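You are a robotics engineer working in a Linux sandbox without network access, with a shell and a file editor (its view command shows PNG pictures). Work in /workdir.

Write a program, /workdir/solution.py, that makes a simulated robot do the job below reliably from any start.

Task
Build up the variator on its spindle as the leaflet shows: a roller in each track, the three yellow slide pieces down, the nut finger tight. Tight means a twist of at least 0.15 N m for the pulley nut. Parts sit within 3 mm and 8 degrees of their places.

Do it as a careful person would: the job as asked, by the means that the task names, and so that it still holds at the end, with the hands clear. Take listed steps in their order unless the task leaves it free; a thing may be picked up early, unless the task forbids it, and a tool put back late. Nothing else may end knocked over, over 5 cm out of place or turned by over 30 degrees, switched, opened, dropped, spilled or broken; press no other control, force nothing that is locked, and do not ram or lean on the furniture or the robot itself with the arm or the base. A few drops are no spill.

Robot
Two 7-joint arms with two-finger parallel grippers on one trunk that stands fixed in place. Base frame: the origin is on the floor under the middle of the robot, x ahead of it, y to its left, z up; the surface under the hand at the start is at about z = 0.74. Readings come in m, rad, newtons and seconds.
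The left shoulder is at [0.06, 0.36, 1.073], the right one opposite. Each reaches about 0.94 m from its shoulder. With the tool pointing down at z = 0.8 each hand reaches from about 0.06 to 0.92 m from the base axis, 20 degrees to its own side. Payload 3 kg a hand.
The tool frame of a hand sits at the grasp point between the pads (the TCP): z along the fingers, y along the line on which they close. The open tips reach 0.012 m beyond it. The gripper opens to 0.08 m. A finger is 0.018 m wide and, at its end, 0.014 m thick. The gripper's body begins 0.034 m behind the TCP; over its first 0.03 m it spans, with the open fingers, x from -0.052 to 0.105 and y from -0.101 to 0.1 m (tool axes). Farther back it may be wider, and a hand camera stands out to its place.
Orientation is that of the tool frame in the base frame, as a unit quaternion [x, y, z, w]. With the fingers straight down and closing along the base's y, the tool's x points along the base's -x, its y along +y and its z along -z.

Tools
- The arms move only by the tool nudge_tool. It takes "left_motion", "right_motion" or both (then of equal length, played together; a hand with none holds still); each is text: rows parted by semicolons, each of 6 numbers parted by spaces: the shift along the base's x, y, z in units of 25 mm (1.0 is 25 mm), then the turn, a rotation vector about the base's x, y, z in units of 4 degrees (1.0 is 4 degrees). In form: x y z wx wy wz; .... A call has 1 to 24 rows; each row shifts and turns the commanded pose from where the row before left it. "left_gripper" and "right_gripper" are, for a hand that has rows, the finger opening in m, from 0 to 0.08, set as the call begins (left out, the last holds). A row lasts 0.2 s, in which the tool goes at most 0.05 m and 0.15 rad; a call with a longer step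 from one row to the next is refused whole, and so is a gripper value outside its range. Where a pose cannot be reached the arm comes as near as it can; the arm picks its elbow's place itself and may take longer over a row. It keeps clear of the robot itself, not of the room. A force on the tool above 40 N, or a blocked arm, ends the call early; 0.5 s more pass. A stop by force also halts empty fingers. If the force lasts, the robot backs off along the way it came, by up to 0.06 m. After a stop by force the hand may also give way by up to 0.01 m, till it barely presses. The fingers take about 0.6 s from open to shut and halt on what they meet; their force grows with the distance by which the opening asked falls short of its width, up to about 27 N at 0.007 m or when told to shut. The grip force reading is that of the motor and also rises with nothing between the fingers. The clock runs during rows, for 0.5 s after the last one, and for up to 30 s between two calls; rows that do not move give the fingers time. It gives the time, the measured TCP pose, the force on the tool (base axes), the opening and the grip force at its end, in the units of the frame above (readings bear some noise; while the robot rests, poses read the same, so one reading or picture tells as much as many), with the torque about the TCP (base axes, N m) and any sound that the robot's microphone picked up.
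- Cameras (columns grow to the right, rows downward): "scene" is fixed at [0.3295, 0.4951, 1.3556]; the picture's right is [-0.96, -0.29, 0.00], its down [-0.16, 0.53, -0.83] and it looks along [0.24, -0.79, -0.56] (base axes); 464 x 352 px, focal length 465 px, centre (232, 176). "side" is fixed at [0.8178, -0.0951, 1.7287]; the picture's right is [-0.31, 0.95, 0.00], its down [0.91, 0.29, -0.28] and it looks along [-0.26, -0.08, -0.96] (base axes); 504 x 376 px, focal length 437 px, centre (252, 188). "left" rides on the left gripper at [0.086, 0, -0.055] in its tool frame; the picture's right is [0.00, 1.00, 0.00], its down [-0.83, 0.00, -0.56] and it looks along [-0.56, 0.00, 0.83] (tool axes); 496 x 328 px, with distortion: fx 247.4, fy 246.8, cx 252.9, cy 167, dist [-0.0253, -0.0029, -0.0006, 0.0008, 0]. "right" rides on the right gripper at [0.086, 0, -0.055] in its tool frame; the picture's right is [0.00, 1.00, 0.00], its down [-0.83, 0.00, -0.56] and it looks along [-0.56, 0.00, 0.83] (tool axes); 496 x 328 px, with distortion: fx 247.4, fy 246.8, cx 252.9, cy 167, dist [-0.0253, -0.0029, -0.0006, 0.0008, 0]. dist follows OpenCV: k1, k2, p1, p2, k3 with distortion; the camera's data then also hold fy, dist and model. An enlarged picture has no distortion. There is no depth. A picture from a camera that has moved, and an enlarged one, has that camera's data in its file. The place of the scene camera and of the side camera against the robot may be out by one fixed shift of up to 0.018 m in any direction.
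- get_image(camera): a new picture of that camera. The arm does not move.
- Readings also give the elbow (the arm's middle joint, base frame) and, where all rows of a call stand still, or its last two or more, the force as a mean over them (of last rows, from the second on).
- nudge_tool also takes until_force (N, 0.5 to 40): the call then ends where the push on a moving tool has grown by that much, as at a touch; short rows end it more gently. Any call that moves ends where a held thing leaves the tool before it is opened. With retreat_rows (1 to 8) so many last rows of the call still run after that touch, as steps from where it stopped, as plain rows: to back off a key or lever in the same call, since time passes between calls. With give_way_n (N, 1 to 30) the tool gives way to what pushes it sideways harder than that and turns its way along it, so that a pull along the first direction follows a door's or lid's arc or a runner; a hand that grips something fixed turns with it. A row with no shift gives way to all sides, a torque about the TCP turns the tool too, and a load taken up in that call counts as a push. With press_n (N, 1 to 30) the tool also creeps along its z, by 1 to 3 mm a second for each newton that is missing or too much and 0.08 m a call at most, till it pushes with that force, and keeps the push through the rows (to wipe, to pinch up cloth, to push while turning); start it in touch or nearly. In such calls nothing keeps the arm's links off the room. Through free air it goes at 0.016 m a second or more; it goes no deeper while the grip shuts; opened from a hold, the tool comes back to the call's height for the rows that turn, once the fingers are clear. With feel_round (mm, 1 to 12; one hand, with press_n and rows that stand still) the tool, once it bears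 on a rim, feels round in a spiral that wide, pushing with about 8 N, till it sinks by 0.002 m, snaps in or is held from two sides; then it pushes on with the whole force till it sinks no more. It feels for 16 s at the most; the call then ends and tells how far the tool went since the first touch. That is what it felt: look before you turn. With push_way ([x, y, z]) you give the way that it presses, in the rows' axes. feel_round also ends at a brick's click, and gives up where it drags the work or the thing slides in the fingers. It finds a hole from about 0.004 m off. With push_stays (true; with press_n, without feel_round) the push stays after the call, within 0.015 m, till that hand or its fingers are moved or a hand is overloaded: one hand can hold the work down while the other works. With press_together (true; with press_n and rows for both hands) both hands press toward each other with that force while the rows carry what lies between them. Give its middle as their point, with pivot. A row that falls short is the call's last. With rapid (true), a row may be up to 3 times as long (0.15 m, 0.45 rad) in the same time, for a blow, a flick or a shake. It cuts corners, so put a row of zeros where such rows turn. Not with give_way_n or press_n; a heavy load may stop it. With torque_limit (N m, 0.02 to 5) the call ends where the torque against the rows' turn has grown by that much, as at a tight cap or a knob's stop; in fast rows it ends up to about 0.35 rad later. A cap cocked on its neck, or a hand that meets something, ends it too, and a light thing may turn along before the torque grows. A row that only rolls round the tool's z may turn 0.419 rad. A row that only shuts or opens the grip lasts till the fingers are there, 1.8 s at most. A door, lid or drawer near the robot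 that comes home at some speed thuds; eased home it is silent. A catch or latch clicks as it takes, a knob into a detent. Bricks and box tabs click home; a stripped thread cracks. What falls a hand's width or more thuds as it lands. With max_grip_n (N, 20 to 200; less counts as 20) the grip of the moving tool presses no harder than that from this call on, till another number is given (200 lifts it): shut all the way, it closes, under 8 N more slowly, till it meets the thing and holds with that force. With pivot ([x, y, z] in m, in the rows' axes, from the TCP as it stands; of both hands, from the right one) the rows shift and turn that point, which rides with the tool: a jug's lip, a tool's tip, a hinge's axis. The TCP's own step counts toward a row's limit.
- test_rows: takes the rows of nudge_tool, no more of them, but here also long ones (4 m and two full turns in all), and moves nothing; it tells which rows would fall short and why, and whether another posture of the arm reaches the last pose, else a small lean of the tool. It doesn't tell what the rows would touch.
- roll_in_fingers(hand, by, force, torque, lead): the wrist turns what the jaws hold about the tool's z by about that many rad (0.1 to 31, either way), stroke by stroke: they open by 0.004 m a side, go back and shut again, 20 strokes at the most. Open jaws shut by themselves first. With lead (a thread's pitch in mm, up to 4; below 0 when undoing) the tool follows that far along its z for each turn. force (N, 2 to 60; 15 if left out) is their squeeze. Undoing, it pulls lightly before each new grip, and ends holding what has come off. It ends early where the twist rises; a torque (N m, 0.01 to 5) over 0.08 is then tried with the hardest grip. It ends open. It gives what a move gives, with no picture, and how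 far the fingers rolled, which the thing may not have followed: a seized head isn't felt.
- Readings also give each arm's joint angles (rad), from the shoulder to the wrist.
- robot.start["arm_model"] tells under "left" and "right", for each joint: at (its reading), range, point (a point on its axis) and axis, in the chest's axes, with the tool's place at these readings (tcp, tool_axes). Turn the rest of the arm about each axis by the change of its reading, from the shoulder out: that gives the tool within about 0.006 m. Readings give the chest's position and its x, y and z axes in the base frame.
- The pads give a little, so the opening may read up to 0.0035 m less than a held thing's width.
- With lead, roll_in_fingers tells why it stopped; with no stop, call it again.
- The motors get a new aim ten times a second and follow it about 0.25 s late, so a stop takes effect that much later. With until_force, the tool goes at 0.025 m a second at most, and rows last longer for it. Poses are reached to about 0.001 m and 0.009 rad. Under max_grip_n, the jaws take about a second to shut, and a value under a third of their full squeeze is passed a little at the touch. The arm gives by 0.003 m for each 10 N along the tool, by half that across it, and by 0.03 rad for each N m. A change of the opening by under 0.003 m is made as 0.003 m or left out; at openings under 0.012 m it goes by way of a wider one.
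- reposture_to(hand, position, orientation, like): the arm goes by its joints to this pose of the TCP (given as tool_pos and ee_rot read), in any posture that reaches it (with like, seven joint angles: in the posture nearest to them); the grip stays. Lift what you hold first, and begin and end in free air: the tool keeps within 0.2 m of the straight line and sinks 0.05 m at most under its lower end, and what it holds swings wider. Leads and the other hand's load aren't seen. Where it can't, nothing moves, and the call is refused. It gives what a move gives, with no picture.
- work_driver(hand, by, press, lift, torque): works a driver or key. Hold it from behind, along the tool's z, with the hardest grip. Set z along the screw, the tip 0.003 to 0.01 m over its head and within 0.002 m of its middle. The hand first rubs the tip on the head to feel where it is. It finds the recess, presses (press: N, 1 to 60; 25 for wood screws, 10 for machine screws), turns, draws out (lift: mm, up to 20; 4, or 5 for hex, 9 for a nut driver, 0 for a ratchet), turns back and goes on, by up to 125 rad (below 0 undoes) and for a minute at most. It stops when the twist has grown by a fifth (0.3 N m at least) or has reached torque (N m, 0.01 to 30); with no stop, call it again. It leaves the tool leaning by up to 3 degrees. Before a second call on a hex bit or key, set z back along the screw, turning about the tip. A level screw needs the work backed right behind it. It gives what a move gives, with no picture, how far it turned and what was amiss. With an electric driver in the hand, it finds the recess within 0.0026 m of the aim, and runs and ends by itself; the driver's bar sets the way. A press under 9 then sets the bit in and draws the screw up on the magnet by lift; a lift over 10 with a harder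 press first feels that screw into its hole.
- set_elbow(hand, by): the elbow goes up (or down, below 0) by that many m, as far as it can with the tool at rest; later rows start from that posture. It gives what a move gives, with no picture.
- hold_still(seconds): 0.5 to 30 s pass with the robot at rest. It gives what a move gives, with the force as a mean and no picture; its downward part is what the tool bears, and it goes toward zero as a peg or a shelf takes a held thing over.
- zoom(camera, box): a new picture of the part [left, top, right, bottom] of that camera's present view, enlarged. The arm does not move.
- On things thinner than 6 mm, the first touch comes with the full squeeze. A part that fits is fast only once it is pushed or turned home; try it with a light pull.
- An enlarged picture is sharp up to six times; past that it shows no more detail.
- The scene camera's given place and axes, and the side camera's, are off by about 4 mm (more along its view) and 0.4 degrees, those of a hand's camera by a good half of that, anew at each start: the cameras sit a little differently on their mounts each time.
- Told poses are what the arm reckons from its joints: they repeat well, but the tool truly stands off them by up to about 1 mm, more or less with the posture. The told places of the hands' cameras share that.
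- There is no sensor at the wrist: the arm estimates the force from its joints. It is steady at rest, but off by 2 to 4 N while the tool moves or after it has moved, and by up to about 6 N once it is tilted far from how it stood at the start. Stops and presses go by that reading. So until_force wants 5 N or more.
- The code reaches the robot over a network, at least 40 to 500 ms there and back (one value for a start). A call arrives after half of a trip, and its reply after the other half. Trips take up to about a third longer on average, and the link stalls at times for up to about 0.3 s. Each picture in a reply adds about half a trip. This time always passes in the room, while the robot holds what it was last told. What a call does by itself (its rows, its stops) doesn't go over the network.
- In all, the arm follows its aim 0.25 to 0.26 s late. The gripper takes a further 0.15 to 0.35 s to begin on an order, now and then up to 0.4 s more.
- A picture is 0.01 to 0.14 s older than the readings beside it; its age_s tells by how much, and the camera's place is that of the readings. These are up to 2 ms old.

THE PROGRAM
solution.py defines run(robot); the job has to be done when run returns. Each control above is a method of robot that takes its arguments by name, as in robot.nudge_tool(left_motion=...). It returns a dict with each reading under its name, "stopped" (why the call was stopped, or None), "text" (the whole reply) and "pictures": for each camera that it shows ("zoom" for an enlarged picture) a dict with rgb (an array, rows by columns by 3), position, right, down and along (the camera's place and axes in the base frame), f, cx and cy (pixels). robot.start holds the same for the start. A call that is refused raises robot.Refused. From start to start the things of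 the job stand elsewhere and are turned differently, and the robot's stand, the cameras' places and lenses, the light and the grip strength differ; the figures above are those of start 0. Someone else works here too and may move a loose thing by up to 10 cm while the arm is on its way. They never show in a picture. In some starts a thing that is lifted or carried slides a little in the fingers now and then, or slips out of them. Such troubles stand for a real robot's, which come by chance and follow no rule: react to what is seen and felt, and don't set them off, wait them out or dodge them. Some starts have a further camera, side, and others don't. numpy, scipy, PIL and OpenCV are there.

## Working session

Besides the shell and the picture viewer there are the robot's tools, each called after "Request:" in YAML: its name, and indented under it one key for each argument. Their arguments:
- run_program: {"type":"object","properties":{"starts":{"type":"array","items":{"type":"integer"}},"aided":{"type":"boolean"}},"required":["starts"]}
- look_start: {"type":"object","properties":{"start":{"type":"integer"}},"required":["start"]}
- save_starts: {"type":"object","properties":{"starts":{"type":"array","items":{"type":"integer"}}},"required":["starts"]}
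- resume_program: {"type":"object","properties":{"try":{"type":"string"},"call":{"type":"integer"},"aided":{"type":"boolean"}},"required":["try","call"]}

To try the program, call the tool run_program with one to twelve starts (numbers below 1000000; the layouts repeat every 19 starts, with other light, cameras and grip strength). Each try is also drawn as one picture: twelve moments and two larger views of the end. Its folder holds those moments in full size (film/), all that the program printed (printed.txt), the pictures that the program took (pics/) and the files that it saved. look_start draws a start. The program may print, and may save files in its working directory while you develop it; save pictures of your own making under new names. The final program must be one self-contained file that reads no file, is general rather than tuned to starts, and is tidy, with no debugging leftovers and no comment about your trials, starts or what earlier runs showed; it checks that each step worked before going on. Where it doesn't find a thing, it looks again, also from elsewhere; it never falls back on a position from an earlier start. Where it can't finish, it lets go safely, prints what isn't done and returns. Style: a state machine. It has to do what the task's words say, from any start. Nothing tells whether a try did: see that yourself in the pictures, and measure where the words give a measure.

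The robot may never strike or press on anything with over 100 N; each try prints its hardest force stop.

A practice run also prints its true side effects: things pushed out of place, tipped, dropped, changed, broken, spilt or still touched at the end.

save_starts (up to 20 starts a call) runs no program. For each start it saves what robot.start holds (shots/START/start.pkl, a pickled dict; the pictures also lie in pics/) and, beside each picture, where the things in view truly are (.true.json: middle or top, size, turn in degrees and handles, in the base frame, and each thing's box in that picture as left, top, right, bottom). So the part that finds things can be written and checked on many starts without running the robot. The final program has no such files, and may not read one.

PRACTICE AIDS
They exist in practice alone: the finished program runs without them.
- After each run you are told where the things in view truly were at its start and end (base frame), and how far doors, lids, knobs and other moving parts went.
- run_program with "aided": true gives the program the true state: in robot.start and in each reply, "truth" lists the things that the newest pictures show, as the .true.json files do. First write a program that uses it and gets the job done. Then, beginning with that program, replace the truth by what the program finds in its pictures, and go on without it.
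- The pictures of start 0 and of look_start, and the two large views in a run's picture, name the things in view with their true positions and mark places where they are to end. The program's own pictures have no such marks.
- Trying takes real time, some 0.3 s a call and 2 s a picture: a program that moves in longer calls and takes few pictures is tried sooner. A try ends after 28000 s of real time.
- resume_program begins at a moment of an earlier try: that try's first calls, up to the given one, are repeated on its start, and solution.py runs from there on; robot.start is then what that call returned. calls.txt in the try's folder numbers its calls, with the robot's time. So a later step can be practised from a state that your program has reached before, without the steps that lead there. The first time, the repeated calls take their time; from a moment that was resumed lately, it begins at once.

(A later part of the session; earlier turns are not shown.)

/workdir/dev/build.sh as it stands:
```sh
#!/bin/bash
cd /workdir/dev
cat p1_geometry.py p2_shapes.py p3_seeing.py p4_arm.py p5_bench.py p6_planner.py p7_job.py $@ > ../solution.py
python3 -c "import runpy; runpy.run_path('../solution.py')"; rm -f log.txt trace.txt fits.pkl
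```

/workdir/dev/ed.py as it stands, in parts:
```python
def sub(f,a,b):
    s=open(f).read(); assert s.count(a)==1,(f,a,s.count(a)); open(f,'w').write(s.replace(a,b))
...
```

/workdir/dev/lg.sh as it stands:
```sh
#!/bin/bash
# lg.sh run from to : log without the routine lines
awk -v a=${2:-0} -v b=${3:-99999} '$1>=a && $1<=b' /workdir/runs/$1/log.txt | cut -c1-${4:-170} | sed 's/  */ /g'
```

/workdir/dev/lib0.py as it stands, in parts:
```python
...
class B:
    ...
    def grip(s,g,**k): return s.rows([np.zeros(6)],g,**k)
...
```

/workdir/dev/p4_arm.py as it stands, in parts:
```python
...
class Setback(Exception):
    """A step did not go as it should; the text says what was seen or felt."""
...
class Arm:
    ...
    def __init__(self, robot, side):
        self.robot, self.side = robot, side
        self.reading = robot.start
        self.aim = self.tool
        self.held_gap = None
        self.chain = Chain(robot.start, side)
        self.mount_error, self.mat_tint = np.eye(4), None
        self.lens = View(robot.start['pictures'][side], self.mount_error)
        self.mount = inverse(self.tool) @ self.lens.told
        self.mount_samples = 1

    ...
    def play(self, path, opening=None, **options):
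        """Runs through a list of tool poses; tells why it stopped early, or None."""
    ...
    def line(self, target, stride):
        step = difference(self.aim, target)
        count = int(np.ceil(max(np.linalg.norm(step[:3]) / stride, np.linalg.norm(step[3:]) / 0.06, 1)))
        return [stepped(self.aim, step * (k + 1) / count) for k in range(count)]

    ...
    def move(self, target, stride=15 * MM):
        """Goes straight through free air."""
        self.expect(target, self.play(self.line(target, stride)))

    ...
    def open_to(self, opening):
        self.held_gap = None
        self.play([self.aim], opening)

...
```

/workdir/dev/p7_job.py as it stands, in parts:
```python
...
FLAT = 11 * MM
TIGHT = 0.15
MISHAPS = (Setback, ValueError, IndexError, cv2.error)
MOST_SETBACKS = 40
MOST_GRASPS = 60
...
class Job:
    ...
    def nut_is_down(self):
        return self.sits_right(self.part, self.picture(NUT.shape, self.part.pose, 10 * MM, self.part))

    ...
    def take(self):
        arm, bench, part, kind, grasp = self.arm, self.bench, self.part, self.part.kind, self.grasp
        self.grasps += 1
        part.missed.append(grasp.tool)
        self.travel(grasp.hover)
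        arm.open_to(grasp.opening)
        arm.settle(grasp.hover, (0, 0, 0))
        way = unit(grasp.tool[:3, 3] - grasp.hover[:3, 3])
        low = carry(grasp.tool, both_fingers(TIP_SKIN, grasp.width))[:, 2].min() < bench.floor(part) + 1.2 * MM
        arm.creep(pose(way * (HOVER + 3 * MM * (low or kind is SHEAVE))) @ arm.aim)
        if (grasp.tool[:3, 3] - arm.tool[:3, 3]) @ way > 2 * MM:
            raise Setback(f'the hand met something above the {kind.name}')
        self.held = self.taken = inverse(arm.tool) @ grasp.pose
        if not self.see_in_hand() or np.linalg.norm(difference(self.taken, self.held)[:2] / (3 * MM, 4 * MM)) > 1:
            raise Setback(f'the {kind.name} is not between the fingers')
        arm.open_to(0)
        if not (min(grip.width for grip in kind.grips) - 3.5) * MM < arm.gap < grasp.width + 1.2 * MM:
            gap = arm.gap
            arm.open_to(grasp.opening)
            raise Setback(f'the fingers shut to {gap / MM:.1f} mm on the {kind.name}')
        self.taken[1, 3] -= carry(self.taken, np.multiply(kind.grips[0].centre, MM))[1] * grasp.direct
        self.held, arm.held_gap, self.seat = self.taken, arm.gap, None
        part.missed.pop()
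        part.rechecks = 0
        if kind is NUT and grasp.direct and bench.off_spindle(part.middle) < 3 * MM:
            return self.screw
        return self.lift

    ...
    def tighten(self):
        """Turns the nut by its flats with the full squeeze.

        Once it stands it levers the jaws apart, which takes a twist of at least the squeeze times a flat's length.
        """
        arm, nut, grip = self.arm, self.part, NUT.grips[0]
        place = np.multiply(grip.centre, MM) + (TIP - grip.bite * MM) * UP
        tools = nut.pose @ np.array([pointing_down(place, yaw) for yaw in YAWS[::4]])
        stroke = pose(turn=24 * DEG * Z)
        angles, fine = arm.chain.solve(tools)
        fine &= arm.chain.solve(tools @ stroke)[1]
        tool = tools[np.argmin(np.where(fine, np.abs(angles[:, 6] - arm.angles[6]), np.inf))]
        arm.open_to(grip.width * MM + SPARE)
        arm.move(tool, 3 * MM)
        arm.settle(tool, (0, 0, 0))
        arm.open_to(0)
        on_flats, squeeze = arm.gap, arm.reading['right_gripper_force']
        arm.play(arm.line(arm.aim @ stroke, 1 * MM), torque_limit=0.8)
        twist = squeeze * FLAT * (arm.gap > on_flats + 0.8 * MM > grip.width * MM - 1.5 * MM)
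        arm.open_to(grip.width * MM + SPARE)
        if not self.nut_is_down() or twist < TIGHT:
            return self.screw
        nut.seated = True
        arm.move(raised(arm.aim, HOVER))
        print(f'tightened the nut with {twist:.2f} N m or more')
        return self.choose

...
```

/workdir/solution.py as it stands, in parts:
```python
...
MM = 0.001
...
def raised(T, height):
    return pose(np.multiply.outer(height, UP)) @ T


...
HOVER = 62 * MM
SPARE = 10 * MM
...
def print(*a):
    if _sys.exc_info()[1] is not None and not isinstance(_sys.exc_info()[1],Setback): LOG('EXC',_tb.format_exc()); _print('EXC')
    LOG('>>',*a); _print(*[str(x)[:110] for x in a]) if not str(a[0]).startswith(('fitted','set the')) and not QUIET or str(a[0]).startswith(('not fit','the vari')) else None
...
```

```bash
cd /workdir/dev; cat p6_planner.py
```

```text
# ---------------------------------------------------------------- choosing grasps, places, viewpoints and routes

Grasp = namedtuple('Grasp', 'cost part pose tool hover width opening direct')
HOVER = 62 * MM
SPARE = 10 * MM
MARGIN = 14 * MM
EASY = 25
DETOUR = 45
PITCHES = np.arange(-35, 51, 5) * DEG
SKEWS = np.array([0, -14, 14, -28, 28]) * DEG
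SHIFTS = np.array([0, -5, 5]) * MM
LIFTS = np.array([0, 15, 30, 50, 75, 100, 130, 170, 220]) * MM
YAWS = np.arange(0, 360, 15) * DEG
NOTHING = np.zeros((0, 3))


def lacking(value, enough):
    """By how many mm a distance falls short."""
    return np.maximum(enough - value / MM, 0)


class Planner:
    """Weighs the ways in which the hand can do a thing; costs are in points, and lower is better."""

    def __init__(self, arm, bench):
        self.arm, self.bench, self.chain = arm, bench, arm.chain

    def room(self, tools, gap, hulls, load=NOTHING, aloft=False):
        """The hand's least distance from everything; the table counts for its tips and its load only when aloft."""
        bench, rooms = self.bench, []
        for some in np.array_split(tools, 1 + len(tools) // 200):
            low, high = carry(some, np.concatenate([both_fingers(FINGER_SKIN, gap), load])), carry(some, ARM_SKIN)
            floor = high[..., 2].min(1) - bench.table - BERTH
            if aloft:
                floor = np.minimum(floor, low[..., 2].min(1) - bench.table) - LITTER_HEIGHT
            rooms.append(np.min([bench.clearance(low, hulls), bench.clearance(high, hulls, FAR + 2 * MM) - 2 * MM, floor], axis=0))
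        return np.concatenate(rooms)

    def sight(self, tools, point, hulls):
        """How far the line from the camera to a point passes from everything."""
        rays = (tools @ self.arm.mount)[:, :3, 3] - point
        return self.bench.clearance(point + unit(rays)[:, None] * np.arange(16, 130, 4)[:, None] * MM, hulls)

    def workable(self, tools, hovers=None):
        """The postures at these poses, and whether the arm can come straight to each, from above as a rule."""
        angles, fine = self.chain.solve(np.concatenate([tools, raised(tools, HOVER) if hovers is None else hovers]))
        low, high = np.split(angles, 2)
        wrist_flips = (low[:, 5] * high[:, 5] < 0.005) & (np.maximum(np.abs(low[:, 4]), np.abs(high[:, 4])) > 0.7)
        return low, np.logical_and(*np.split(fine, 2)) & (np.abs(high - low).max(1) < 0.7) & ~wrist_flips

    def rate(self, part, poses, tools, grip, hulls, direct, spare=SPARE):
        """The possible ones among these grasps of a part, each with its cost."""
        bench, width = self.bench, grip.width * MM
        tips = both_fingers(TIP_SKIN, width + spare)
        lift = np.maximum(bench.floor(part) + 0.3 * MM - carry(tools, tips)[..., 2].min(1), 0)
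        tools = raised(tools, lift)
        hovers = backed(tools, HOVER) if part.on_table else raised(tools, HOVER)
        fine = lift <= max(grip.bite - grip.least, 0) * MM
        fine &= bench.clearance(carry(tools, np.concatenate([tips, both_fingers(TIP_SKIN, width)])), hulls) > 0.8 * MM
        if fine.any():
            fine[fine] = self.workable(tools[fine], hovers[fine])[1]
        if not fine.any():
            return []
        poses, tools, hovers = poses[fine], tools[fine], hovers[fine]
        room = self.room(tools, width + spare, hulls)
        cost = 0.5 * lacking(room, 10) ** 2 + 8 * lacking(bench.litter_clearance(carry(tools, tips)), 3)
        cost += 0.3 * tilt_of(tools @ DOWN) / DEG + 30 * np.abs(tools[:, 2, 1]) + DETOUR * (not direct)
        cost += lacking(self.sight(hovers, part.middle, hulls), 8) + 2 * np.abs(self.chain.solve(tools)[0] - self.arm.angles).max(1)
        for missed in part.missed:
            cost += 25 * (np.linalg.norm(difference(tools, missed) / np.repeat([10 * MM, 25 * DEG], 3), axis=1) < 1)
        return [Grasp(cost[k], part, poses[k], tools[k], hovers[k], width, width + spare, direct)
                for k in np.flatnonzero(room > 0.8 * MM)]

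    def direct_grasps(self, part, hulls):
        """The grasps with which the part can be fitted at once."""
        kind, grip = part.kind, part.kind.grips[0]
        if kind.askew(part.pose) > 40 * DEG:
            return []
        place = np.multiply(grip.centre, MM) + (TIP - grip.bite * MM) * UP
        holds = np.array([frame(place, [np.cross(UP, axis), axis, -UP]) for axis in grip.axes])
        if kind.seat[0]:
            holds = np.array([hold for hold in holds if self.chain.solve(self.bench.free_seats(part) @ hold)[1].any()])
        twins = [np.eye(4)]
        if kind is ROLLER:
            twins = [pose(turn=yaw * UP) @ pose(turn=roll * DEG * Y) for yaw in (0, np.pi) for roll in range(-30, 31, 10)]
        poses = np.repeat(kind.plainest(part.pose) @ np.array(twins), len(holds), axis=0)
        return self.rate(part, poses, poses @ np.tile(holds, (len(twins), 1, 1)), grip, hulls, True) if len(holds) else []

    def fetching_grasps(self, part, hulls, tight=False):
        """The best grasps with which a part can be set down elsewhere; tight ones open less, askew or off its middle."""
        kind, place, grasps = part.kind, part.kind.plainest(part.pose), []
        grips = kind.grips[1:] if kind is ROLLER or kind is NUT and kind.askew(place) > 40 * DEG else kind.grips
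        pitches = PITCHES[np.abs(PITCHES) < 31 * DEG] if kind in (SHEAVE, PLATE) else PITCHES
        for grip, skew in itertools.product(grips, SKEWS if tight else [0]):
            offsets = itertools.product(SHIFTS, [0], (grip.bite, grip.least + 0.5)) if tight else [(0, 0, grip.bite - 0.5)]
            ways = np.concatenate([pose(turn=np.outer(pitches, Y)) @ pose((x, y, bite * MM - TIP)) for x, y, bite in offsets])
            tools = []
            for axis in np.array(grip.axes) @ (upright(0, 0, 0, skew) @ place)[:3, :3].T:
                if abs(axis[2]) < (0.45 if tight else 0.15) and not (skew and len(grip.axes) > 6):
                    up = unit(UP - axis[2] * axis)
                    tools += list(frame(carry(place, np.multiply(grip.centre, MM)), [np.cross(up, axis), axis, -up]) @ ways)
            if tools:
                across = np.ptp(carry(place, kind.shape.corners) @ tools[0][:3, 1]) / MM if skew else grip.width
                poses = np.tile(place, (len(tools), 1, 1))
                grasps += self.rate(part, poses, np.array(tools), grip._replace(width=across), hulls, False,
                                    SPARE / 2 if tight else SPARE)
        rated = []
        for grasp in sorted(grasps, key=lambda grasp: grasp.cost)[:60 if tight else 300]:
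            held = inverse(grasp.tool) @ place
            setting = min(self.settings(part, held)[1][0], DETOUR if tight else np.inf)
            rated.append(grasp._replace(cost=grasp.cost + setting + tight * abs(carry(held, kind.shape.middle)[0]) / MM))
        return [grasp for grasp in rated if np.isfinite(grasp.cost)]

    def best_grasp(self, parts, fetch=False, at_its_turn=False):
        """The cheapest grasp of any of these parts, or None; with fetch, one for setting it aside."""
        hulls = self.bench.obstacles_at_its_turn if at_its_turn else self.bench.obstacles
        grasps = [] if fetch else [grasp for part in parts for grasp in self.direct_grasps(part, hulls(part))]
        if all(grasp.cost > DETOUR for grasp in grasps):
            grasps += [grasp for part in parts for grasp in self.fetching_grasps(part, hulls(part))]
        if all(grasp.cost > DETOUR + EASY for grasp in grasps) and not at_its_turn:
            grasps += [grasp._replace(cost=grasp.cost + EASY)
                       for part in parts for grasp in self.fetching_grasps(part, hulls(part), tight=True)]
        return min(grasps, key=lambda grasp: grasp.cost, default=None)

    def settings(self, part, held, as_it_lay=False):
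        """Tool poses that set a held part down at the origin, with their costs, best first.

        It is set upright; one that lies upside down is first laid on its side.
        """
        kind = part.kind
        up = (DOWN @ held)[:3, :3] @ part.pose[2, :3] if as_it_lay else kind.up(DOWN @ held)
        exact = np.clip(-np.arctan2(up[0], up[2]), PITCHES[0], PITCHES[-1])
        tools = pointing_down((0, 0, 0)) @ pose(turn=np.outer([exact] if as_it_lay else np.r_[PITCHES, exact], Y))
        low = np.concatenate([carry(held, kind.skin), TIP_SKIN])
        shift = -carry(tools @ held, kind.shape.middle[None])[:, 0]
        shift[:, 2] = np.maximum(-carry(tools, low)[..., 2].min(1), 7 * MM - carry(tools, PALM.corners)[..., 2].min(1))
        tools = pose(shift) @ tools
        off, tipping = kind.askew(tools @ held) / DEG * (not as_it_lay), kind.tipping
        if kind.askew(part.pose) > 135 * DEG:
            off, tipping = np.maximum(off - 90, 0), min(tipping, 28)
        fall = carry(tools @ held, kind.skin)[..., 2].min(1)
        cost = np.where(off > tipping, np.inf, 0.8 * off + 0.2 * tilt_of(tools @ DOWN) / DEG + 2 * fall / MM)
        order = np.argsort(cost)
        return tools[order], cost[order]

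    def clear_spots(self, part, hulls, avoid):
        """Places on the table where a part may stand, the most promising ones first and well apart."""
        bench, radius = self.bench, min(part.kind.shape.radius, 55 * MM)
        spots = bench.places(np.mgrid[0:bench.CELLS[0]:10, 0:bench.CELLS[1]:10].reshape(2, -1).T)
        edge = bench.read(bench.free, spots) - radius
        round_about = bench.clearance(spots[:, None] + 2 * MM * UP, hulls, 0.1) - radius
        cost = lacking(edge, 25) + lacking(round_about, 35) + 0.5 * lacking(bench.off_spindle(spots), 150)
        cost += 0.3 * lacking(0.12 - np.abs(np.linalg.norm((spots - self.chain.shoulder)[:, :2], axis=1) - 0.53), 0)
        cost += 30 * np.linalg.norm(spots - part.middle, axis=1) + 0.3 * lacking(spots[:, 1] - bench.wall, 130)
        cost[(edge < 2 * MM) | (round_about < 4 * MM)] = np.inf
        for spot in avoid:
            cost[np.linalg.norm((spots - spot)[:, :2], axis=1) < 30 * MM] = np.inf
        for _ in range(16):
            if np.isfinite(cost.min()):
                spot = spots[np.argmin(cost)]
                cost[np.linalg.norm(spots - spot, axis=1) < 35 * MM] = np.inf
                yield spot

    def putting_down(self, part, held, width, avoid, as_it_lay=False):
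        """The tool pose that sets a held part where it can best be taken again, or None."""
        kind, bench, best = part.kind, self.bench, (np.inf, None)
        hulls, load = bench.obstacles(part), carry(held, kind.skin)
        settings, costs = self.settings(part, held, as_it_lay)
        count = min(3, np.isfinite(costs).sum())
        settings = (pose(turn=np.outer(YAWS, UP))[:, None] @ settings[:count]).reshape(-1, 4, 4)
        for spot in self.clear_spots(part, hulls, avoid) if count else []:
            tools = pose(spot) @ settings
            angles, fine = self.workable(tools)
            room = self.room(tools, width + SPARE, hulls)
            hand = carry(tools, np.concatenate([PALM.corners, both_fingers(TIP_SKIN, width + SPARE)]))
            cost = np.tile(costs[:count], len(YAWS)) - costs[0] + np.abs(angles - self.arm.angles).max(1)
            cost += 0.3 * lacking(room, 12) ** 2 + 8 * lacking(bench.litter_clearance(hand), 5)
            cost[~fine | (room < 3 * MM)] = np.inf
            for k in np.argsort(cost)[:4]:
                if cost[k] < best[0] and self.corners(raised(tools[k], 30 * MM), hulls, load):
                    total = cost[k] + self.retaking(Part(kind, kind.at_rest(tools[k] @ held, bench.table)), part)
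                    best = min(best, (total, tools[k]), key=lambda choice: choice[0])
            if best[0] < EASY:
                break
        return best[1] if best[1] is not None or as_it_lay else self.putting_down(part, held, width, avoid, True)

    def retaking(self, then, part):
        """How hard it will be to take a part again from where it then lies, beyond what the way it lies entails."""
        hulls = self.bench.obstacles(part) + self.bench.obstacles_at_its_turn(part)
        grasps = self.direct_grasps(then, hulls) or self.fetching_grasps(then, hulls)
        return min((grasp.cost for grasp in grasps), default=300) - 2 * DETOUR * (then.kind.askew(then.pose) > 1)

    def viewpoint(self, part, unlike=None):
        """A tool pose with a clear view of a part, the present one if it will do; unlike is an eye to keep away from."""
        point, hulls, mount = part.middle, self.bench.obstacles(part), self.arm.mount
        nearest = 0.13 + part.kind.shape.radius
        tools = [pointing_down((0, 0, 0), yaw, pitch * DEG) for yaw in YAWS[::2] for pitch in (-20, 0, 20)]
        tools = [pose(point - carry(tool @ mount, distance * Z)) @ tool for tool in tools for distance in (nearest, nearest + 0.06)]
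        tools = np.array([self.arm.aim] + tools)
        angles, fine = self.chain.solve(tools)
        cameras = tools @ mount
        x, y, z = np.einsum('nij,ni->jn', cameras[:, :3, :3], point - cameras[:, :3, 3])
        fine[0] = (abs(x[0]) < 0.6 * z[0] and abs(y[0] + 0.1 * z[0]) < 0.36 * z[0] and z[0] < nearest + 0.08)
        cost = 2 * lacking(self.sight(tools, point, hulls), 8) + 2 * np.abs(angles - self.arm.angles).max(1)
        cost[1:] += 5 + 0.1 * tilt_of(tools[1:] @ DOWN) / DEG + 50 * (z[1:] - nearest)
        if unlike is not None:
            cost += 60 * np.maximum(unit(cameras[:, :3, 3] - point) @ unit(unlike - point) - 0.8, 0) / 0.2
        for k in np.argsort(np.where(fine, cost, np.inf))[:fine.sum()]:
            if k == 0 or self.room(tools[[k]], self.arm.gap, self.bench.obstacles(), aloft=True)[0] > MARGIN:
                return tools[k]
        raise Setback(f'there is no place from which to see the {part.kind.name}')

    def corners(self, end, hulls, load):
        """The poses over this one, or else over and beside it, that leave room to swing; with their postures."""
        gap = self.arm.gap
        for aside in np.vstack([np.zeros(3), ring(20 * MM, 0, 8), ring(40 * MM, 0, 8)]):
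            tools = pose(aside) @ raised(end, LIFTS[1:] if aside.any() else LIFTS)
            angles, fine = self.chain.solve(tools)
            fine[0] |= np.allclose(tools[0], self.arm.aim)
            fine = np.logical_and.accumulate(fine) & (self.room(tools, gap, hulls, load, True) > MARGIN)
            ways = [pose(np.outer((0.3, 0.6), tool[:3, 3] - end[:3, 3])) @ end for tool in tools]
            found = [(tools[k], angles[k]) for k in np.flatnonzero(fine)
                     if not aside.any() or self.room(ways[k], gap, hulls, load, True).min() > 2 * MM]
            if found:
                return found
        return []

    def route(self, start, target, hulls, load):
        """The lowest clear way: straight up, over by the joints, straight down. Gives its two corners and a posture."""
        pairs = itertools.product(self.corners(start, hulls, load), self.corners(target, hulls, load))
        for (first, leave), (second, arrive) in sorted(pairs, key=lambda pair: pair[0][0][2, 3] + pair[1][0][2, 3]):
            count = int(np.sum(np.abs(arrive - leave) * (0.7, 0.7, 0.5, 0.5, 0.3, 0.3, 0.12)) / (12 * MM)) + 3
            path = self.chain.forward(np.linspace(leave, arrive, count))[0]
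            if self.room(path, self.arm.gap, hulls, load, True).min() > MARGIN - 1 * MM:
                return first, second, arrive
        return None
```

```bash
cd /workdir/dev; ./lg.sh 041_start45 100 330 200; echo ------; grep -n "roll\|turn\|tighten\|sits nut" ../runs/041_start50/log.txt | grep -v roller | cut -c1-220; echo; grep -n "roll\|turn\|tighten\|sits nut" ../runs/041_start40/log.txt | grep -v roller | cut -c1-220
```

```text
 100 41 let go at [-1.8 0.3 -3.2 0.3 -0.3 -0. ]
 100 41 sits boss True 0.8 [-1.5 -0.2 0.2 0.1 0.1]
 100 41 >> fitted the boss
 100 42 choose approach ('washer', 58, 'fetch', [704.0, -254.0, 758.0], 'yaw', 75, 'lean', 17)
 103 42 looks washer 0.66 False
 106 43 approach take [ 703. -258.4 748.5 -31. 1.1 -0.3] False ('washer', 70, 'fetch', [703.0, -254.0, 758.0], 'yaw', 73, 'lean', 26)
 116 43 creep True [-0.2 -0.1 4.7 -0.1 -0. -0. ] [ 1. 2. -1.5]
 116 43 in hand True 0.67 [-0.1 -0.1 -0.2 0.5 -0.8 -0. ]
 117 43 taken 26.7
 119 43 in hand True 0.6 [-1.1 -0.1 0.4 0.4 -1.5 -0. ]
 127 44 let go at [-1.1 0.2 -1.9 -0.3 -0.1 0.1]
 127 44 >> set the washer aside
 127 44 choose approach ('sliding sheave', 0, 'direct', [660.0, -433.0, 776.0], 'yaw', 14, 'lean', 0)
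 129 50 looks sliding sheave 0.61 True
 129 50 approach take [ 660.5 -434.7 739.8 0. 0. 44. ] True ('sliding sheave', 0, 'direct', [660.0, -435.0, 776.0], 'yaw', 14, 'lean', 0)
 144 51 in hand True 0.62 [ 0.2 -0.4 0.1 0.1 0.2 -0. ]
 146 51 STOP nudge_tool stopped in row 1 (right hand): the force on the tool passed its limit at 40 N (the readings are from after the stop); the commanded pose is now the measured one [ 660.8 -
 146 51 taken 31.7
 152 53 in hand False 0.09 [0. 0. 0. 0. 0. 0.]
 152 53 >> fit: the sliding sheave does not show in the fingers
 155 54 in hand False 0.12 [0. 0. 0. 0. 0. 0.]
 164 54 let go at [-0.8 0.6 -3.8 0.3 0.2 -0. ]
 164 54 >> set the sliding sheave aside
 164 54 choose approach ('sliding sheave', 0, 'direct', [663.0, -436.0, 776.0], 'yaw', 30, 'lean', 0)
 164 61 looks sliding sheave 0.61 True
 164 61 approach take [ 660.4 -433.8 739.8 0. -0. 43.6] True ('sliding sheave', 0, 'direct', [660.0, -434.0, 776.0], 'yaw', 29, 'lean', 0)
 178 62 in hand True 0.61 [-0. -0.3 -0.1 0.1 0.2 -0. ]
 181 62 taken 30.7
 187 64 in hand True 0.57 [1.8 0.1 2. 0.1 0.2 0.2]
 197 64 creep True [-0.3 -0.5 3.8 0.1 0.1 0. ] [ 0.1 -0.1 -3.4]
 200 64 let go at [-0.4 -0.1 0.9 0.1 0.1 0. ]
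 200 68 sits sliding sheave True 0.6 [ 0.6 -0.3 0.1 0.1 0. ]
 200 68 >> fitted the sliding sheave
 200 68 choose approach ('roller', 1, 'direct', [472.0, -121.0, 763.0], 'yaw', 83, 'lean', 0)
 206 69 looks roller 0.7 True
 206 69 approach take [ 473.4 -120.2 748.9 0.1 -0.1 83.4] True ('roller', 0, 'direct', [473.0, -123.0, 763.0], 'yaw', 83, 'lean', 0)
 212 69 in hand True 0.87 [-0.2 0.5 -0.2 0.1 -0. -0. ]
 214 69 taken 13.0
 221 69 in hand True 0.82 [-0.3 0.2 -0.3 0.2 -0. -0. ]
 221 70 sheave 0.56 [ 0.2 0.5 59.7] []
 229 70 creep True [ 0.4 0.3 3.7 0.1 -0.1 0.1] [-0.7 0. 0.2]
 232 70 let go at [-0.4 -0.3 0.7 0.1 -0.1 0.1]
 233 71 sheave 0.66 [ 0.3 0.3 59.8] []
 233 71 sits roller True 0.73 [-0.1 -0.5 0.4 0.1 0.2]
 233 71 >> fitted the roller
 233 72 choose approach ('roller', 1, 'direct', [708.0, -185.0, 763.0], 'yaw', 92, 'lean', 0)
 236 72 looks roller 0.71 True
 236 72 approach take [ 708.4 -187.2 748.9 0. -0. 92.9] True ('roller', 0, 'direct', [709.0, -189.0, 763.0], 'yaw', 93, 'lean', 0)
 243 72 in hand True 0.82 [-0.3 -0.3 -0.3 0.1 0. 0.1]
 244 72 taken 13.0
 250 72 in hand True 0.82 [-0.3 0.2 -0.4 -0. -0. -0.1]
 250 73 sheave 0.45 [ 0.7 0.3 59.7] []
 256 73 creep True [ 0.6 0.6 10.2 -0. -0. 0.1] [-0.1 0.2 0.3]
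 259 73 let go at [-0.2 -0.5 6.9 0. 0.1 0.1]
 261 74 sheave 0.64 [ 0.3 0.4 59.4] []
 261 75 sits roller True 0.72 [ 0.7 -0.2 0.3 0.2 0. ]
 261 75 >> fitted the roller
 261 75 choose approach ('roller', 2, 'direct', [701.0, -110.0, 763.0], 'yaw', 110, 'lean', 0)
 264 75 looks roller 0.7 True
 264 75 approach take [ 702.3 -113.1 748.9 0.1 -0. 109.9] True ('roller', 0, 'direct', [703.0, -115.0, 763.0], 'yaw', 110, 'lean', 0)
 271 76 in hand True 0.84 [-0.3 0.7 -0.5 -0.1 0. -0.1]
 272 76 taken 13.0
 279 76 in hand True 0.74 [-0.3 0.2 -0.4 0. -0. 0.1]
 279 77 sheave 0.61 [ 0.2 -0.3 59.4] []
 285 77 creep True [ 0.5 0.7 10.2 0. 0. 0.1] [-1. 1.2 1.4]
 288 77 let go at [-0.4 -0.4 6.9 -0. -0.1 0.1]
 290 78 sheave 0.67 [ 0.5 -0.6 58.6] []
 290 78 sits roller True 0.76 [-0.1 -0.1 0.6 0.1 -0.1]
 290 78 >> fitted the roller
 290 78 choose approach ('roller', 5, 'direct', [482.0, -169.0, 763.0], 'yaw', 71, 'lean', 10)
 294 79 looks roller 0.64 True
 294 79 approach take [ 481.4 -175.2 748.9 0.1 -0.2 70.5] True ('roller', 3, 'direct', [483.0, -171.0, 763.0], 'yaw', 71, 'lean', 10)
 301 79 in hand True 0.83 [-0.3 -0. -0.4 0.1 -0. -0.1]
 302 79 taken 12.9
 308 79 in hand True 0.83 [-0.4 0.1 -0.5 0.7 -0. -0.2]
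 308 80 sheave 0.58 [ 0.7 -0.2 58.6] []
 314 80 creep True [ 0.3 -0. 9.9 0. -0.2 -0.2] [-0.9 0.7 0.8]
 317 80 let go at [-0.7 -0.6 6.6 0.2 0.3 -0.2]
 317 81 sheave 0.61 [ 0.3 0.1 58.3] []
 317 82 sits roller True 0.81 [-0.3 0.2 0.5 0.1 0.2]
 317 82 >> fitted the roller
 317 82 choose approach ('roller', 10, 'direct', [583.0, -123.0, 763.0], 'yaw', -109, 'lean', 20)
 322 82 looks roller 0.73 True
 322 83 approach approach [ 584.1 -124. 748.9 -0. 0. 71.7] True ('roller', 5, 'direct', [583.0, -126.0, 763.0], 'yaw', 72, 'lean', 0)
 327 83 looks roller 0.74 True
 327 83 approach take [ 584.4 -122.2 748.9 0.1 -0.1 71.4] True ('roller', 4, 'direct', [584.0, -124.0, 763.0], 'yaw', 71, 'lean', 0)
------
30:    96   39 survey ['nut'] [('ramp ', 502, -412, 753, 31, 6, 0.68), ('rolle', 628, -100, 749, 171, 0, 0.62), ('rolle', 508, -83, 744, 61, 1, 0.7), ('rolle', 401, -152, 749, 135, 0, 0.63), ('rolle', 662, -246, 749, 154
119:   349   89 survey [] [('ramp ', 503, -411, 753, 31, 6, 0.69), ('rolle', 628, -99, 749, 171, 0, 0.6), ('rolle', 508, -82, 744, 61, 1, 0.71), ('nut', 571, -335, 746, 9, 0, 0.65), ('slide', 454, -69, 747, -36, 0, 0.69)
247:   800  127   roll None 18.33 [ 582.8 -184.1  836.4] 29.7
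248:   800  128   sits nut False 0.76 [ 0.6  0.   4.5  0.3 -0.4]
249:   863  128   roll None 15.71 [ 582.5 -184.5  833.1] 29.7
250:   863  129   sits nut True 0.74 [ 0.5  0.2  1.4  0.3 -0.8]
251:   898  129   roll the twist at the wrist rose to the torque asked for 3.65 [ 582.4 -185.   832.4] 29.7
252:   898  130   sits nut True 0.72 [ 0.   0.1  0.8  0.4 20.2]
253:   905  130   turn stopped in row 5 (right hand): the torque grew by the amount asked; the commanded pose is now the measured one 18.5 44.1 0.49
255:   906  131   sits nut True 0.72 [-0.   0.1  0.7  0.3 10.4]
256:   920  131   roll the twist at the wrist rose to the torque asked for 0.02 [ 582.5 -183.7  833.4] 30.5
257:   920  132   sits nut True 0.72 [0.1 0.3 0.9 0.3 9.9]
258:   925  132   turn stopped in row 3 (right hand): the torque grew by the amount asked; the commanded pose is now the measured one 18.5 43.6 0.51
260:   927  133   sits nut True 0.72 [0.  0.2 0.7 0.3 9.5]
261:   940  133   roll the twist at the wrist rose to the torque asked for 0.02 [ 582.7 -183.4  833.3] 30.2
262:   940  133   sits nut True 0.74 [-0.2  0.3  0.9  0.3  9.2]
263:   948  133   turn stopped in row 3 (right hand): the torque grew by the amount asked; the commanded pose is now the measured one 18.5 44.1 0.49
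265:   950  134   sits nut True 0.73 [-0.   0.2  0.8  0.3  8.8]
266:   978  134   roll the twist at the wrist rose to the torque asked for 3.16 [ 582.4 -184.5  833.3] 30.0
267:   978  135   sits nut True 0.72 [-0.   0.   0.8  0.3  8.2]
268:   985  135   turn None 20.7 44.0 0.53
269:   987  136   sits nut True 0.73 [ 0.1 -0.   0.7  0.2  6.7]
270:   990  136 >> tightened the nut with 0.48 N m or more

34:    61   39 survey [] [('ramp ', 383, -451, 755, 33, 7, 0.7), ('rolle', 422, -185, 749, 22, 0, 0.5), ('rolle', 365, -213, 749, 152, 0, 0.55), ('rolle', 365, -280, 749, 60, 0, 0.58), ('rolle', 410, -230, 749, 129, 0, 0
207:   690  103   roll None 18.33 [ 532.6 -233.8  838.1] 29.6
208:   690  104   sits nut False 0.75 [-0.3  0.5  4.6  0.  -0.4]
209:   754  104   roll None 15.71 [ 533.2 -235.   835.5] 29.6
210:   754  105   sits nut True 0.75 [-0.1  0.3  1.7  0.  -1.1]
211:   789  105   roll the twist at the wrist rose to the torque asked for 3.63 [ 532.9 -235.5  835.1] 29.6
212:   789  106   sits nut True 0.69 [ 0.1  0.1  0.9  0.2 22.2]
213:   795  106   turn stopped in row 5 (right hand): the torque grew by the amount asked; the commanded pose is now the measured one 18.1 44.8 0.28
215:   796  107   sits nut True 0.68 [ 0.5  0.   0.7  0.2 12.1]
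216:   810  107   roll the twist at the wrist rose to the torque asked for 0.0 [ 533.3 -234.4  834.2] 30.0
217:   810  107   sits nut True 0.7 [ 0.2  0.   1.   0.2 12. ]
218:   816  107   turn None 20.7 44.7 0.49
219:   818  108   sits nut True 0.72 [0.5 0.1 0.9 0.1 9.3]
220:   821  108 >> tightened the nut with 0.50 N m or more
```

```bash
cd /workdir/dev; awk '$1>=128 && $1<=166' ../runs/041_start45/trace.txt | cut -c1-260 | sed 's/  */ /g'; echo; ./lg.sh 041_start45 330 2000 200 | grep -n ">>\|STOP" | grep -v "fitted the"
```

```text
 129.2 r repos tool [ 660.4 -432.4 838. ] yaw 14 aim-tool [-0.2 -0.9 -0.2 0.1 -0.1 0.1] F [-0.4 1. -0.6] gap 36.6 q [-0.01, 0.51, -0.11, 2.01, 0.09, 0.62, -0.42] [] 
 137.1 r nudge tool [ 660.9 -434.6 838. ] yaw 14 aim-tool [-0.4 -0.1 -0.2 0.1 -0.1 0. ] F [-1.6 1.1 -0.5] gap 36.6 q [-0.01, 0.51, -0.11, 2.01, 0.09, 0.63, -0.43] [] 
 138.1 r nudge tool [ 661. -434.6 838. ] yaw 14 aim-tool [-0.5 -0.1 -0.2 0.1 -0.1 0. ] F [-1.6 1.1 -0.4] gap 41.6 q [-0.01, 0.51, -0.11, 2.01, 0.09, 0.63, -0.43] ['right_gripper'] 
 138.8 r nudge tool [ 660. -434.5 838.1] yaw 14 aim-tool [ 0.2 -0.2 -0.3 0.1 -0.1 0. ] F [-0.4 1.1 -0.1] gap 41.6 q [-0.01, 0.51, -0.11, 2.01, 0.09, 0.62, -0.43] [] 
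 139.6 r nudge tool [ 660. -434.6 838. ] yaw 14 aim-tool [ 0.5 -0.2 -0.2 0.1 -0.1 0. ] F [-0.5 0.9 0. ] gap 41.6 q [-0.01, 0.51, -0.11, 2.01, 0.09, 0.62, -0.43] [] 
 143.9 r nudge tool [ 660.3 -434.4 773. ] yaw 14 aim-tool [ 0.2 -0.4 -0.2 0.1 -0.1 0. ] F [-0.3 0.4 -0.7] gap 41.6 q [-0.03, 0.65, -0.09, 1.98, 0.11, 0.52, -0.44] ['until_force'] 
 146.2 r nudge tool [ 660.8 -434.4 773.8] yaw 14 aim-tool [0. 0. 0. 0. 0. 0.] F [-1.2 -0.3 2.2] gap 31.7 q [-0.03, 0.65, -0.09, 1.98, 0.11, 0.52, -0.44] ['right_gripper'] stopped in row 1 (right hand): the force on the tool passed its limit at 40 N (the read
 148.1 r nudge tool [ 660.3 -434.6 804.5] yaw 14 aim-tool [0.5 0.2 0.3 0. 0. 0. ] F [-1.8 -0.3 -2.4] gap 36.5 q [-0.02, 0.58, -0.1, 2.0, 0.1, 0.56, -0.43] [] 
 149.7 r repos tool [ 582.7 -285.5 901.8] yaw 30 aim-tool [-0.2 -0.4 0.2 0.2 0. -0.2] F [0.6 1.6 0.2] gap 36.5 q [0.15, 0.2, -0.01, 2.3, -0.01, 0.64, -0.38] [] 
 151.5 r nudge tool [ 582.9 -285.5 886.7] yaw 30 aim-tool [-0.4 -0.4 0.3 0.2 0. -0.2] F [-0.7 0.3 -0.3] gap 36.5 q [0.15, 0.23, -0.01, 2.3, -0.01, 0.61, -0.38] ['until_force'] 
 154.9 r nudge tool [ 582.7 -285.3 917.2] yaw 30 aim-tool [-0.1 -0.5 -0.2 0.2 0. -0.2] F [-0.6 -0.2 -0.7] gap 36.5 q [0.15, 0.17, -0.01, 2.29, -0.01, 0.68, -0.38] [] 
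 157.7 r repos tool [ 662.6 -435.7 802.8] yaw 30 aim-tool [-0.1 -0.2 0.2 -0.3 -0.3 0.1] F [0.8 1.2 0. ] gap 36.5 q [-0.02, 0.6, -0.11, 1.98, 0.11, 0.58, -0.72] [] 
 160.5 r nudge tool [ 663.3 -436.1 773.6] yaw 30 aim-tool [-0.8 0.2 -3.6 -0.3 -0.1 0.1] F [-2.3 0.6 5.4] gap 36.6 q [-0.03, 0.66, -0.09, 1.96, 0.12, 0.53, -0.73] ['until_force'] 
 162.0 r nudge tool [ 663.3 -436. 773.6] yaw 30 aim-tool [-0.8 0.1 -3.6 -0.2 -0.2 0.1] F [-0.3 1. -0.7] gap 46.5 q [-0.03, 0.66, -0.1, 1.96, 0.12, 0.53, -0.73] ['right_gripper'] 
 163.6 r nudge tool [ 662.6 -435.6 831.2] yaw 30 aim-tool [-0.1 -0.3 0.8 -0.2 -0.2 0.1] F [-0.2 0. -1.2] gap 46.5 q [-0.02, 0.53, -0.11, 1.99, 0.1, 0.63, -0.71] [] 
 164.4 r nudge tool [ 663.7 -435.9 838.2] yaw 30 aim-tool [-0.3 -0.1 -0.4 -0.1 0.2 0. ] F [-0.4 0.3 -2.4] gap 46.5 q [-0.02, 0.52, -0.11, 2.0, 0.1, 0.63, -0.71] [] 

35: 418 95 >> fit: the part left the fingers
83: 542 132 >> set the slide piece aside
101: 597 138 >> set the slide piece aside
127: 674 145 >> fit: the part left the fingers
139: 733 156 >> set the nut aside
146: 750 159 >> set_aside: the part left the fingers
156: 800 168 >> set_aside: the part left the fingers
175: 998 175 >> tightened the nut with 0.28 N m or more
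177: 1000 175 >> the variator is built up and the nut is tight
```

```bash
cd /workdir/runs; grep -H "STOP.*limit at" 0[23-4]*/log.txt | cut -c1-200 | sed 's/  */ /g' | head -30
```

```text
029_start11/log.txt: 110 24 STOP nudge_tool stopped in row 9 (right hand): the force on the tool passed its limit at 40 N (the readings are from after the stop); the commanded pose is now the me
035_start1/log.txt: 229 67 STOP nudge_tool stopped in row 1 (right hand): the force on the tool passed its limit at 40 N (the readings are from after the stop); the commanded pose is now the mea
035_start5/log.txt: 773 132 STOP nudge_tool stopped in row 1 (right hand): the force on the tool passed its limit at 40 N (the readings are from after the stop); the commanded pose is now the mea
041_start45/log.txt: 146 51 STOP nudge_tool stopped in row 1 (right hand): the force on the tool passed its limit at 40 N (the readings are from after the stop); the commanded pose is now the me
```

```bash
cd /workdir/runs; for d in 03[3-8]_* 04*; do [ -f $d/log.txt ] || continue; l=$(grep "  turn" $d/log.txt | sed 's/stopped in row \([0-9]*\).*measured one/S\1/' | awk '{printf "%s gap %s sq %s T %s | ", $4,$5,$6,$7}'); [ -n "$l" ] && echo "$d $l"; done | sort -k6 -n -t' ' | cut -c1-170
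```

```text
040_start25 None gap 21.0 sq 22.2 T -0.04 | 
040_start37 None gap 20.6 sq 22.8 T 0.58 | 
040_start33 None gap 21.0 sq 23.0 T 0.1 | 
041_start43 None gap 20.5 sq 25.2 T 0.06 | 
041_start45 None gap 20.8 sq 25.9 T 0.36 | 
041_start22 None gap 20.5 sq 29.2 T 0.36 | 
041_start39 None gap 20.6 sq 31.1 T 0.16 | 
041_start42 None gap 20.6 sq 33.3 T 0.16 | 
041_start46 None gap 20.4 sq 33.6 T 0.36 | 
040_start35 None gap 20.1 sq 34.7 T 0.34 | 
040_start28 None gap 20.3 sq 36.3 T 0.55 | 
041_start38 None gap 20.4 sq 37.4 T 0.48 | 
040_start36 None gap 20.2 sq 38.3 T 0.46 | 
040_start34 None gap 19.8 sq 40.1 T 0.33 | 
041_start49 None gap 20.4 sq 40.1 T 0.54 | 
041_start48 None gap 20.0 sq 41.0 T 0.32 | 
040_start31 None gap 20.3 sq 42.1 T 0.44 | 
040_start32 S5 gap 18.4 sq 42.2 T 0.36 | None gap 20.6 sq 42.3 T 0.63 | 
040_start30 None gap 20.3 sq 42.4 T 0.36 | 
041_start51 None gap 19.8 sq 42.8 T 0.46 | 
040_start19 None gap 19.4 sq 43.9 T 0.43 | 
041_start50 S5 gap 18.5 sq 44.1 T 0.49 | S3 gap 18.5 sq 43.6 T 0.51 | S3 gap 18.5 sq 44.1 T 0.49 | None gap 20.7 sq 44.0 T 0.53 | 
041_start40 S5 gap 18.1 sq 44.8 T 0.28 | None gap 20.7 sq 44.7 T 0.49 | 
```

```bash
cd /workdir/dev; rm -rf old6; mkdir old6; cp p*.py old6/; cat ed.py; cat > /tmp/edit1.py <<'EOF'
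from ed import *
sub('p4_arm.py', """        self.held_gap = None
        self.play([self.aim], opening)
""", """        \"\"\"Moves the fingers alone; tells why they were stopped, or None.\"\"\"
        self.held_gap = None
        return self.play([self.aim], opening)
""")
sub('p7_job.py', """        arm.open_to(0)
        if not (min(grip.width for grip in kind.grips) - 3.5) * MM < arm.gap < grasp.width + 1.2 * MM:
            gap = arm.gap
            arm.open_to(grasp.opening)
            raise Setback(f'the fingers shut to {gap / MM:.1f} mm on the {kind.name}')
""", """        stop, gap = arm.open_to(0), arm.gap
        if stop or not (min(grip.width for grip in kind.grips) - 3.5) * MM < gap < grasp.width + 1.2 * MM:
            arm.open_to(grasp.opening)
            raise Setback(stop or f'the fingers shut to {gap / MM:.1f} mm on the {kind.name}')
""")
sub('p7_job.py', """        \"\"\"Turns the nut by its flats with the full squeeze.

        Once it stands it levers the jaws apart, which takes a twist of at least the squeeze times a flat's length.
        \"\"\"
""", """        \"\"\"Turns the nut by its flats with the full squeeze, till the wrist feels a firm twist or the jaws give.

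        To lever the jaws apart takes a twist of at least the squeeze times the length of a flat.
        \"\"\"
""")
sub('p7_job.py', """        arm.open_to(0)
        on_flats, squeeze = arm.gap, arm.reading['right_gripper_force']
        arm.play(arm.line(arm.aim @ stroke, 1 * MM), torque_limit=0.8)
        twist = squeeze * FLAT * (arm.gap > on_flats + 0.8 * MM > grip.width * MM - 1.5 * MM)
        arm.open_to(grip.width * MM + SPARE)
        if not self.nut_is_down() or twist < TIGHT:
            return self.screw
        nut.seated = True
        arm.move(raised(arm.aim, HOVER))
        print(f'tightened the nut with {twist:.2f} N m or more')
""", """        tight = False
        if not arm.open_to(0) and arm.gap > (grip.width - 2.3) * MM:
            on_flats, squeeze = arm.gap, arm.reading['right_gripper_force']
            stop = arm.play(arm.line(arm.aim @ stroke, 1 * MM), torque_limit=FIRM)
            tight = 'torque grew' in stop if stop else arm.gap > on_flats + 0.8 * MM and squeeze * FLAT > TIGHT
        arm.open_to(grip.width * MM + SPARE)
        if not (self.nut_is_down() and tight):
            return self.screw
        nut.seated = True
        arm.move(raised(arm.aim, HOVER))
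        print('tightened the nut')
""")
sub('p7_job.py', "TIGHT = 0.15\n", "TIGHT = 0.15\nFIRM = 0.8\n")
EOF
PYTHONPATH=.:$PYTHONPATH python3 /tmp/edit1.py; ./build.sh; awk 'length>120 {print FILENAME": "FNR": "length}' p*.py | wc -l; awk 'length>120 {print FILENAME":"FNR": "$0}' p*.py; python3 -m pyflakes ../solution.py 2>&1 | head
```

```text
def sub(f,a,b):
    s=open(f).read(); assert s.count(a)==1,(f,a,s.count(a)); open(f,'w').write(s.replace(a,b))
def between(f,a,b,new):
    s=open(f).read(); i=s.index(a); k=s.index(b,i); open(f,'w').write(s[:i]+new+s[k:])
35
p1_geometry.py:214:         self.pieces = [(np.float32(inverse(place)), np.float32(half), inner, outer) for place, half, inner, outer in pieces]
p2_shapes.py:75:     return [capped([rectangle(-8.8, 8.8, y0, y1, -7), rectangle(-8.8, 8.8, y0, y1, 8.1), rectangle(-4.5, 4.5, y0, y1, 11)])
p2_shapes.py:101:                     brick(-50, 50, -50, 50, 0, 11.3), *(brick(52, 64, -6, 6, 0, 16, angle) for angle in range(45, 360, 90)))
p2_shapes.py:190:         ups = [self.up(T)] + [T[:3, :3] @ spun(unit(way), turn) for way in self.fallen for turn in range(0, 360, self.period or 360)]
p2_shapes.py:207: ROLLER = Kind('roller', Shape(roller_solids(), 0.6, GREEN, 0.9), Hull(tube(0, 9.15, -7.1, 7.1, pose(turn=90 * DEG * X))),
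p2_shapes.py:208:               [Grip((-2.3, 0, 0), [Y, -Y], 14, -2), Grip((0, 0, 0), [Y, -Y], 14, 4, -4.5), Grip((0, 0, 0), [X, -X], 18, 4),
p2_shapes.py:214:              [Grip((0, 0, 11.5), [Y, -Y], 16, 3.5), Grip((-0.25, 0, 11.5), [X, -X], 13.5, 3.5), Grip((0, 0, 7.5), [Z, -Z], 15, 4)],
p3_seeing.py:25:         self.smooth = cv2.GaussianBlur(16 * np.sqrt(self.rgb.astype(np.float32) * np.float32(exposure) + 6), (0, 0), 0.9)
p3_seeing.py:252:             rows.append((np.c_[-jacobian @ np.kron(np.eye(2), view.T[:3, :3]), jacobian[:, :3], by_yaw], offset, weight))
p3_seeing.py:265:     outside, inside = (view.sample(view.smooth, view.project(carry(raised(view.tool, -lifts), both_fingers(points, gap))))
p5_bench.py:69:             face = [(height * np.tan(BOARD_LEAN), side * board.half_width, height) for height in (0, 0.15) for side in (-1, 1)]
p5_bench.py:149:         other = np.any([(chart == WOOD) | (chart != UNSEEN) & ~self.explained(eye)[GREY] for chart, eye in sights], axis=0)
p5_bench.py:175:         """Notes a part, with what has failed on it before; of two in one place, or one too many, the less sure one goes."""
p5_bench.py:224:         return seats[[all(np.linalg.norm(seat[:2, 3] - other.pose[:2, 3]) > 12 * MM for other in others) for seat in seats]]
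p5_bench.py:250:         """For each set of points in a stack: its least distance from the hulls, the leaflets and the wall, up to far."""
p6_planner.py:38:             rooms.append(np.min([bench.clearance(low, hulls), bench.clearance(high, hulls, FAR + 2 * MM) - 2 * MM, floor], axis=0))
p6_planner.py:70:         cost += lacking(self.sight(hovers, part.middle, hulls), 8) + 2 * np.abs(self.chain.solve(tools)[0] - self.arm.angles).max(1)
p6_planner.py:87:             twins = [pose(turn=yaw * UP) @ pose(turn=roll * DEG * Y) for yaw in (0, np.pi) for roll in range(-30, 31, 10)]
p6_planner.py:89:         return self.rate(part, poses, poses @ np.tile(holds, (len(twins), 1, 1)), grip, hulls, True) if len(holds) else []
p6_planner.py:92:         """The best grasps with which a part can be set down elsewhere; tight ones open less, askew or off its middle."""
p6_planner.py:97:             offsets = itertools.product(SHIFTS, [0], (grip.bite, grip.least + 0.5)) if tight else [(0, 0, grip.bite - 0.5)]
p6_planner.py:98:             ways = np.concatenate([pose(turn=np.outer(pitches, Y)) @ pose((x, y, bite * MM - TIP)) for x, y, bite in offsets])
p6_planner.py:103:                     tools += list(frame(carry(place, np.multiply(grip.centre, MM)), [np.cross(up, axis), axis, -up]) @ ways)
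p6_planner.py:113:             rated.append(grasp._replace(cost=grasp.cost + setting + tight * abs(carry(held, kind.shape.middle)[0]) / MM))
p6_planner.py:196:         """A tool pose with a clear view of a part, the present one if it will do; unlike is an eye to keep away from."""
p6_planner.py:200:         tools = [pose(point - carry(tool @ mount, distance * Z)) @ tool for tool in tools for distance in (nearest, nearest + 0.06)]
p7_job.py:84:         view.screens += [(FIXTURE, bench.fixture)] + [(part.kind.shape, part.pose) for part in bench.parts if part.seated]
p7_job.py:133:         """Measures a part at its seat, and marks it as seated, as loose or as gone; the nut is loose till it is tight."""
p7_job.py:177:             places = view.on_level(np.mgrid[0.1:0.91:0.08, 0.08:0.7:0.1].reshape(2, -1).T * (view.width, view.height), TABLE)
p7_job.py:178:             rough = sorted((slide_over(view, FIXTURE, upright(*place), 45 * MM) for place in places), key=lambda fit: -fit.score)
p7_job.py:184:                     around = view.project(carry(fit.pose, np.concatenate([ring(r * MM, 0) for r in range(80, 180, 10)])))
p7_job.py:226:                 patch = next(((place, kinds) for place, kinds in bench.patches(*sights[-1]) if any(map(bench.missing, kinds))
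p7_job.py:297:             part.pose = refine([view, self.observe(part, 8 * MM, view.eye)], kind.shape, fit.pose, FREE, spin=kind.spin).pose
p7_job.py:338:             arm.move(pose(unit((part.middle - bench.fixture[:3, 3]) * (1, 1, 0)) * under + 0.7 * MM * UP) @ arm.aim, 3 * MM)
p7_job.py:379:             if np.linalg.norm(shift[:3]) > (2.5 if kind is ROLLER else 3.5) * MM or np.linalg.norm(shift[3:5]) > 6 * DEG:
python3.13: No module named pyflakes
```

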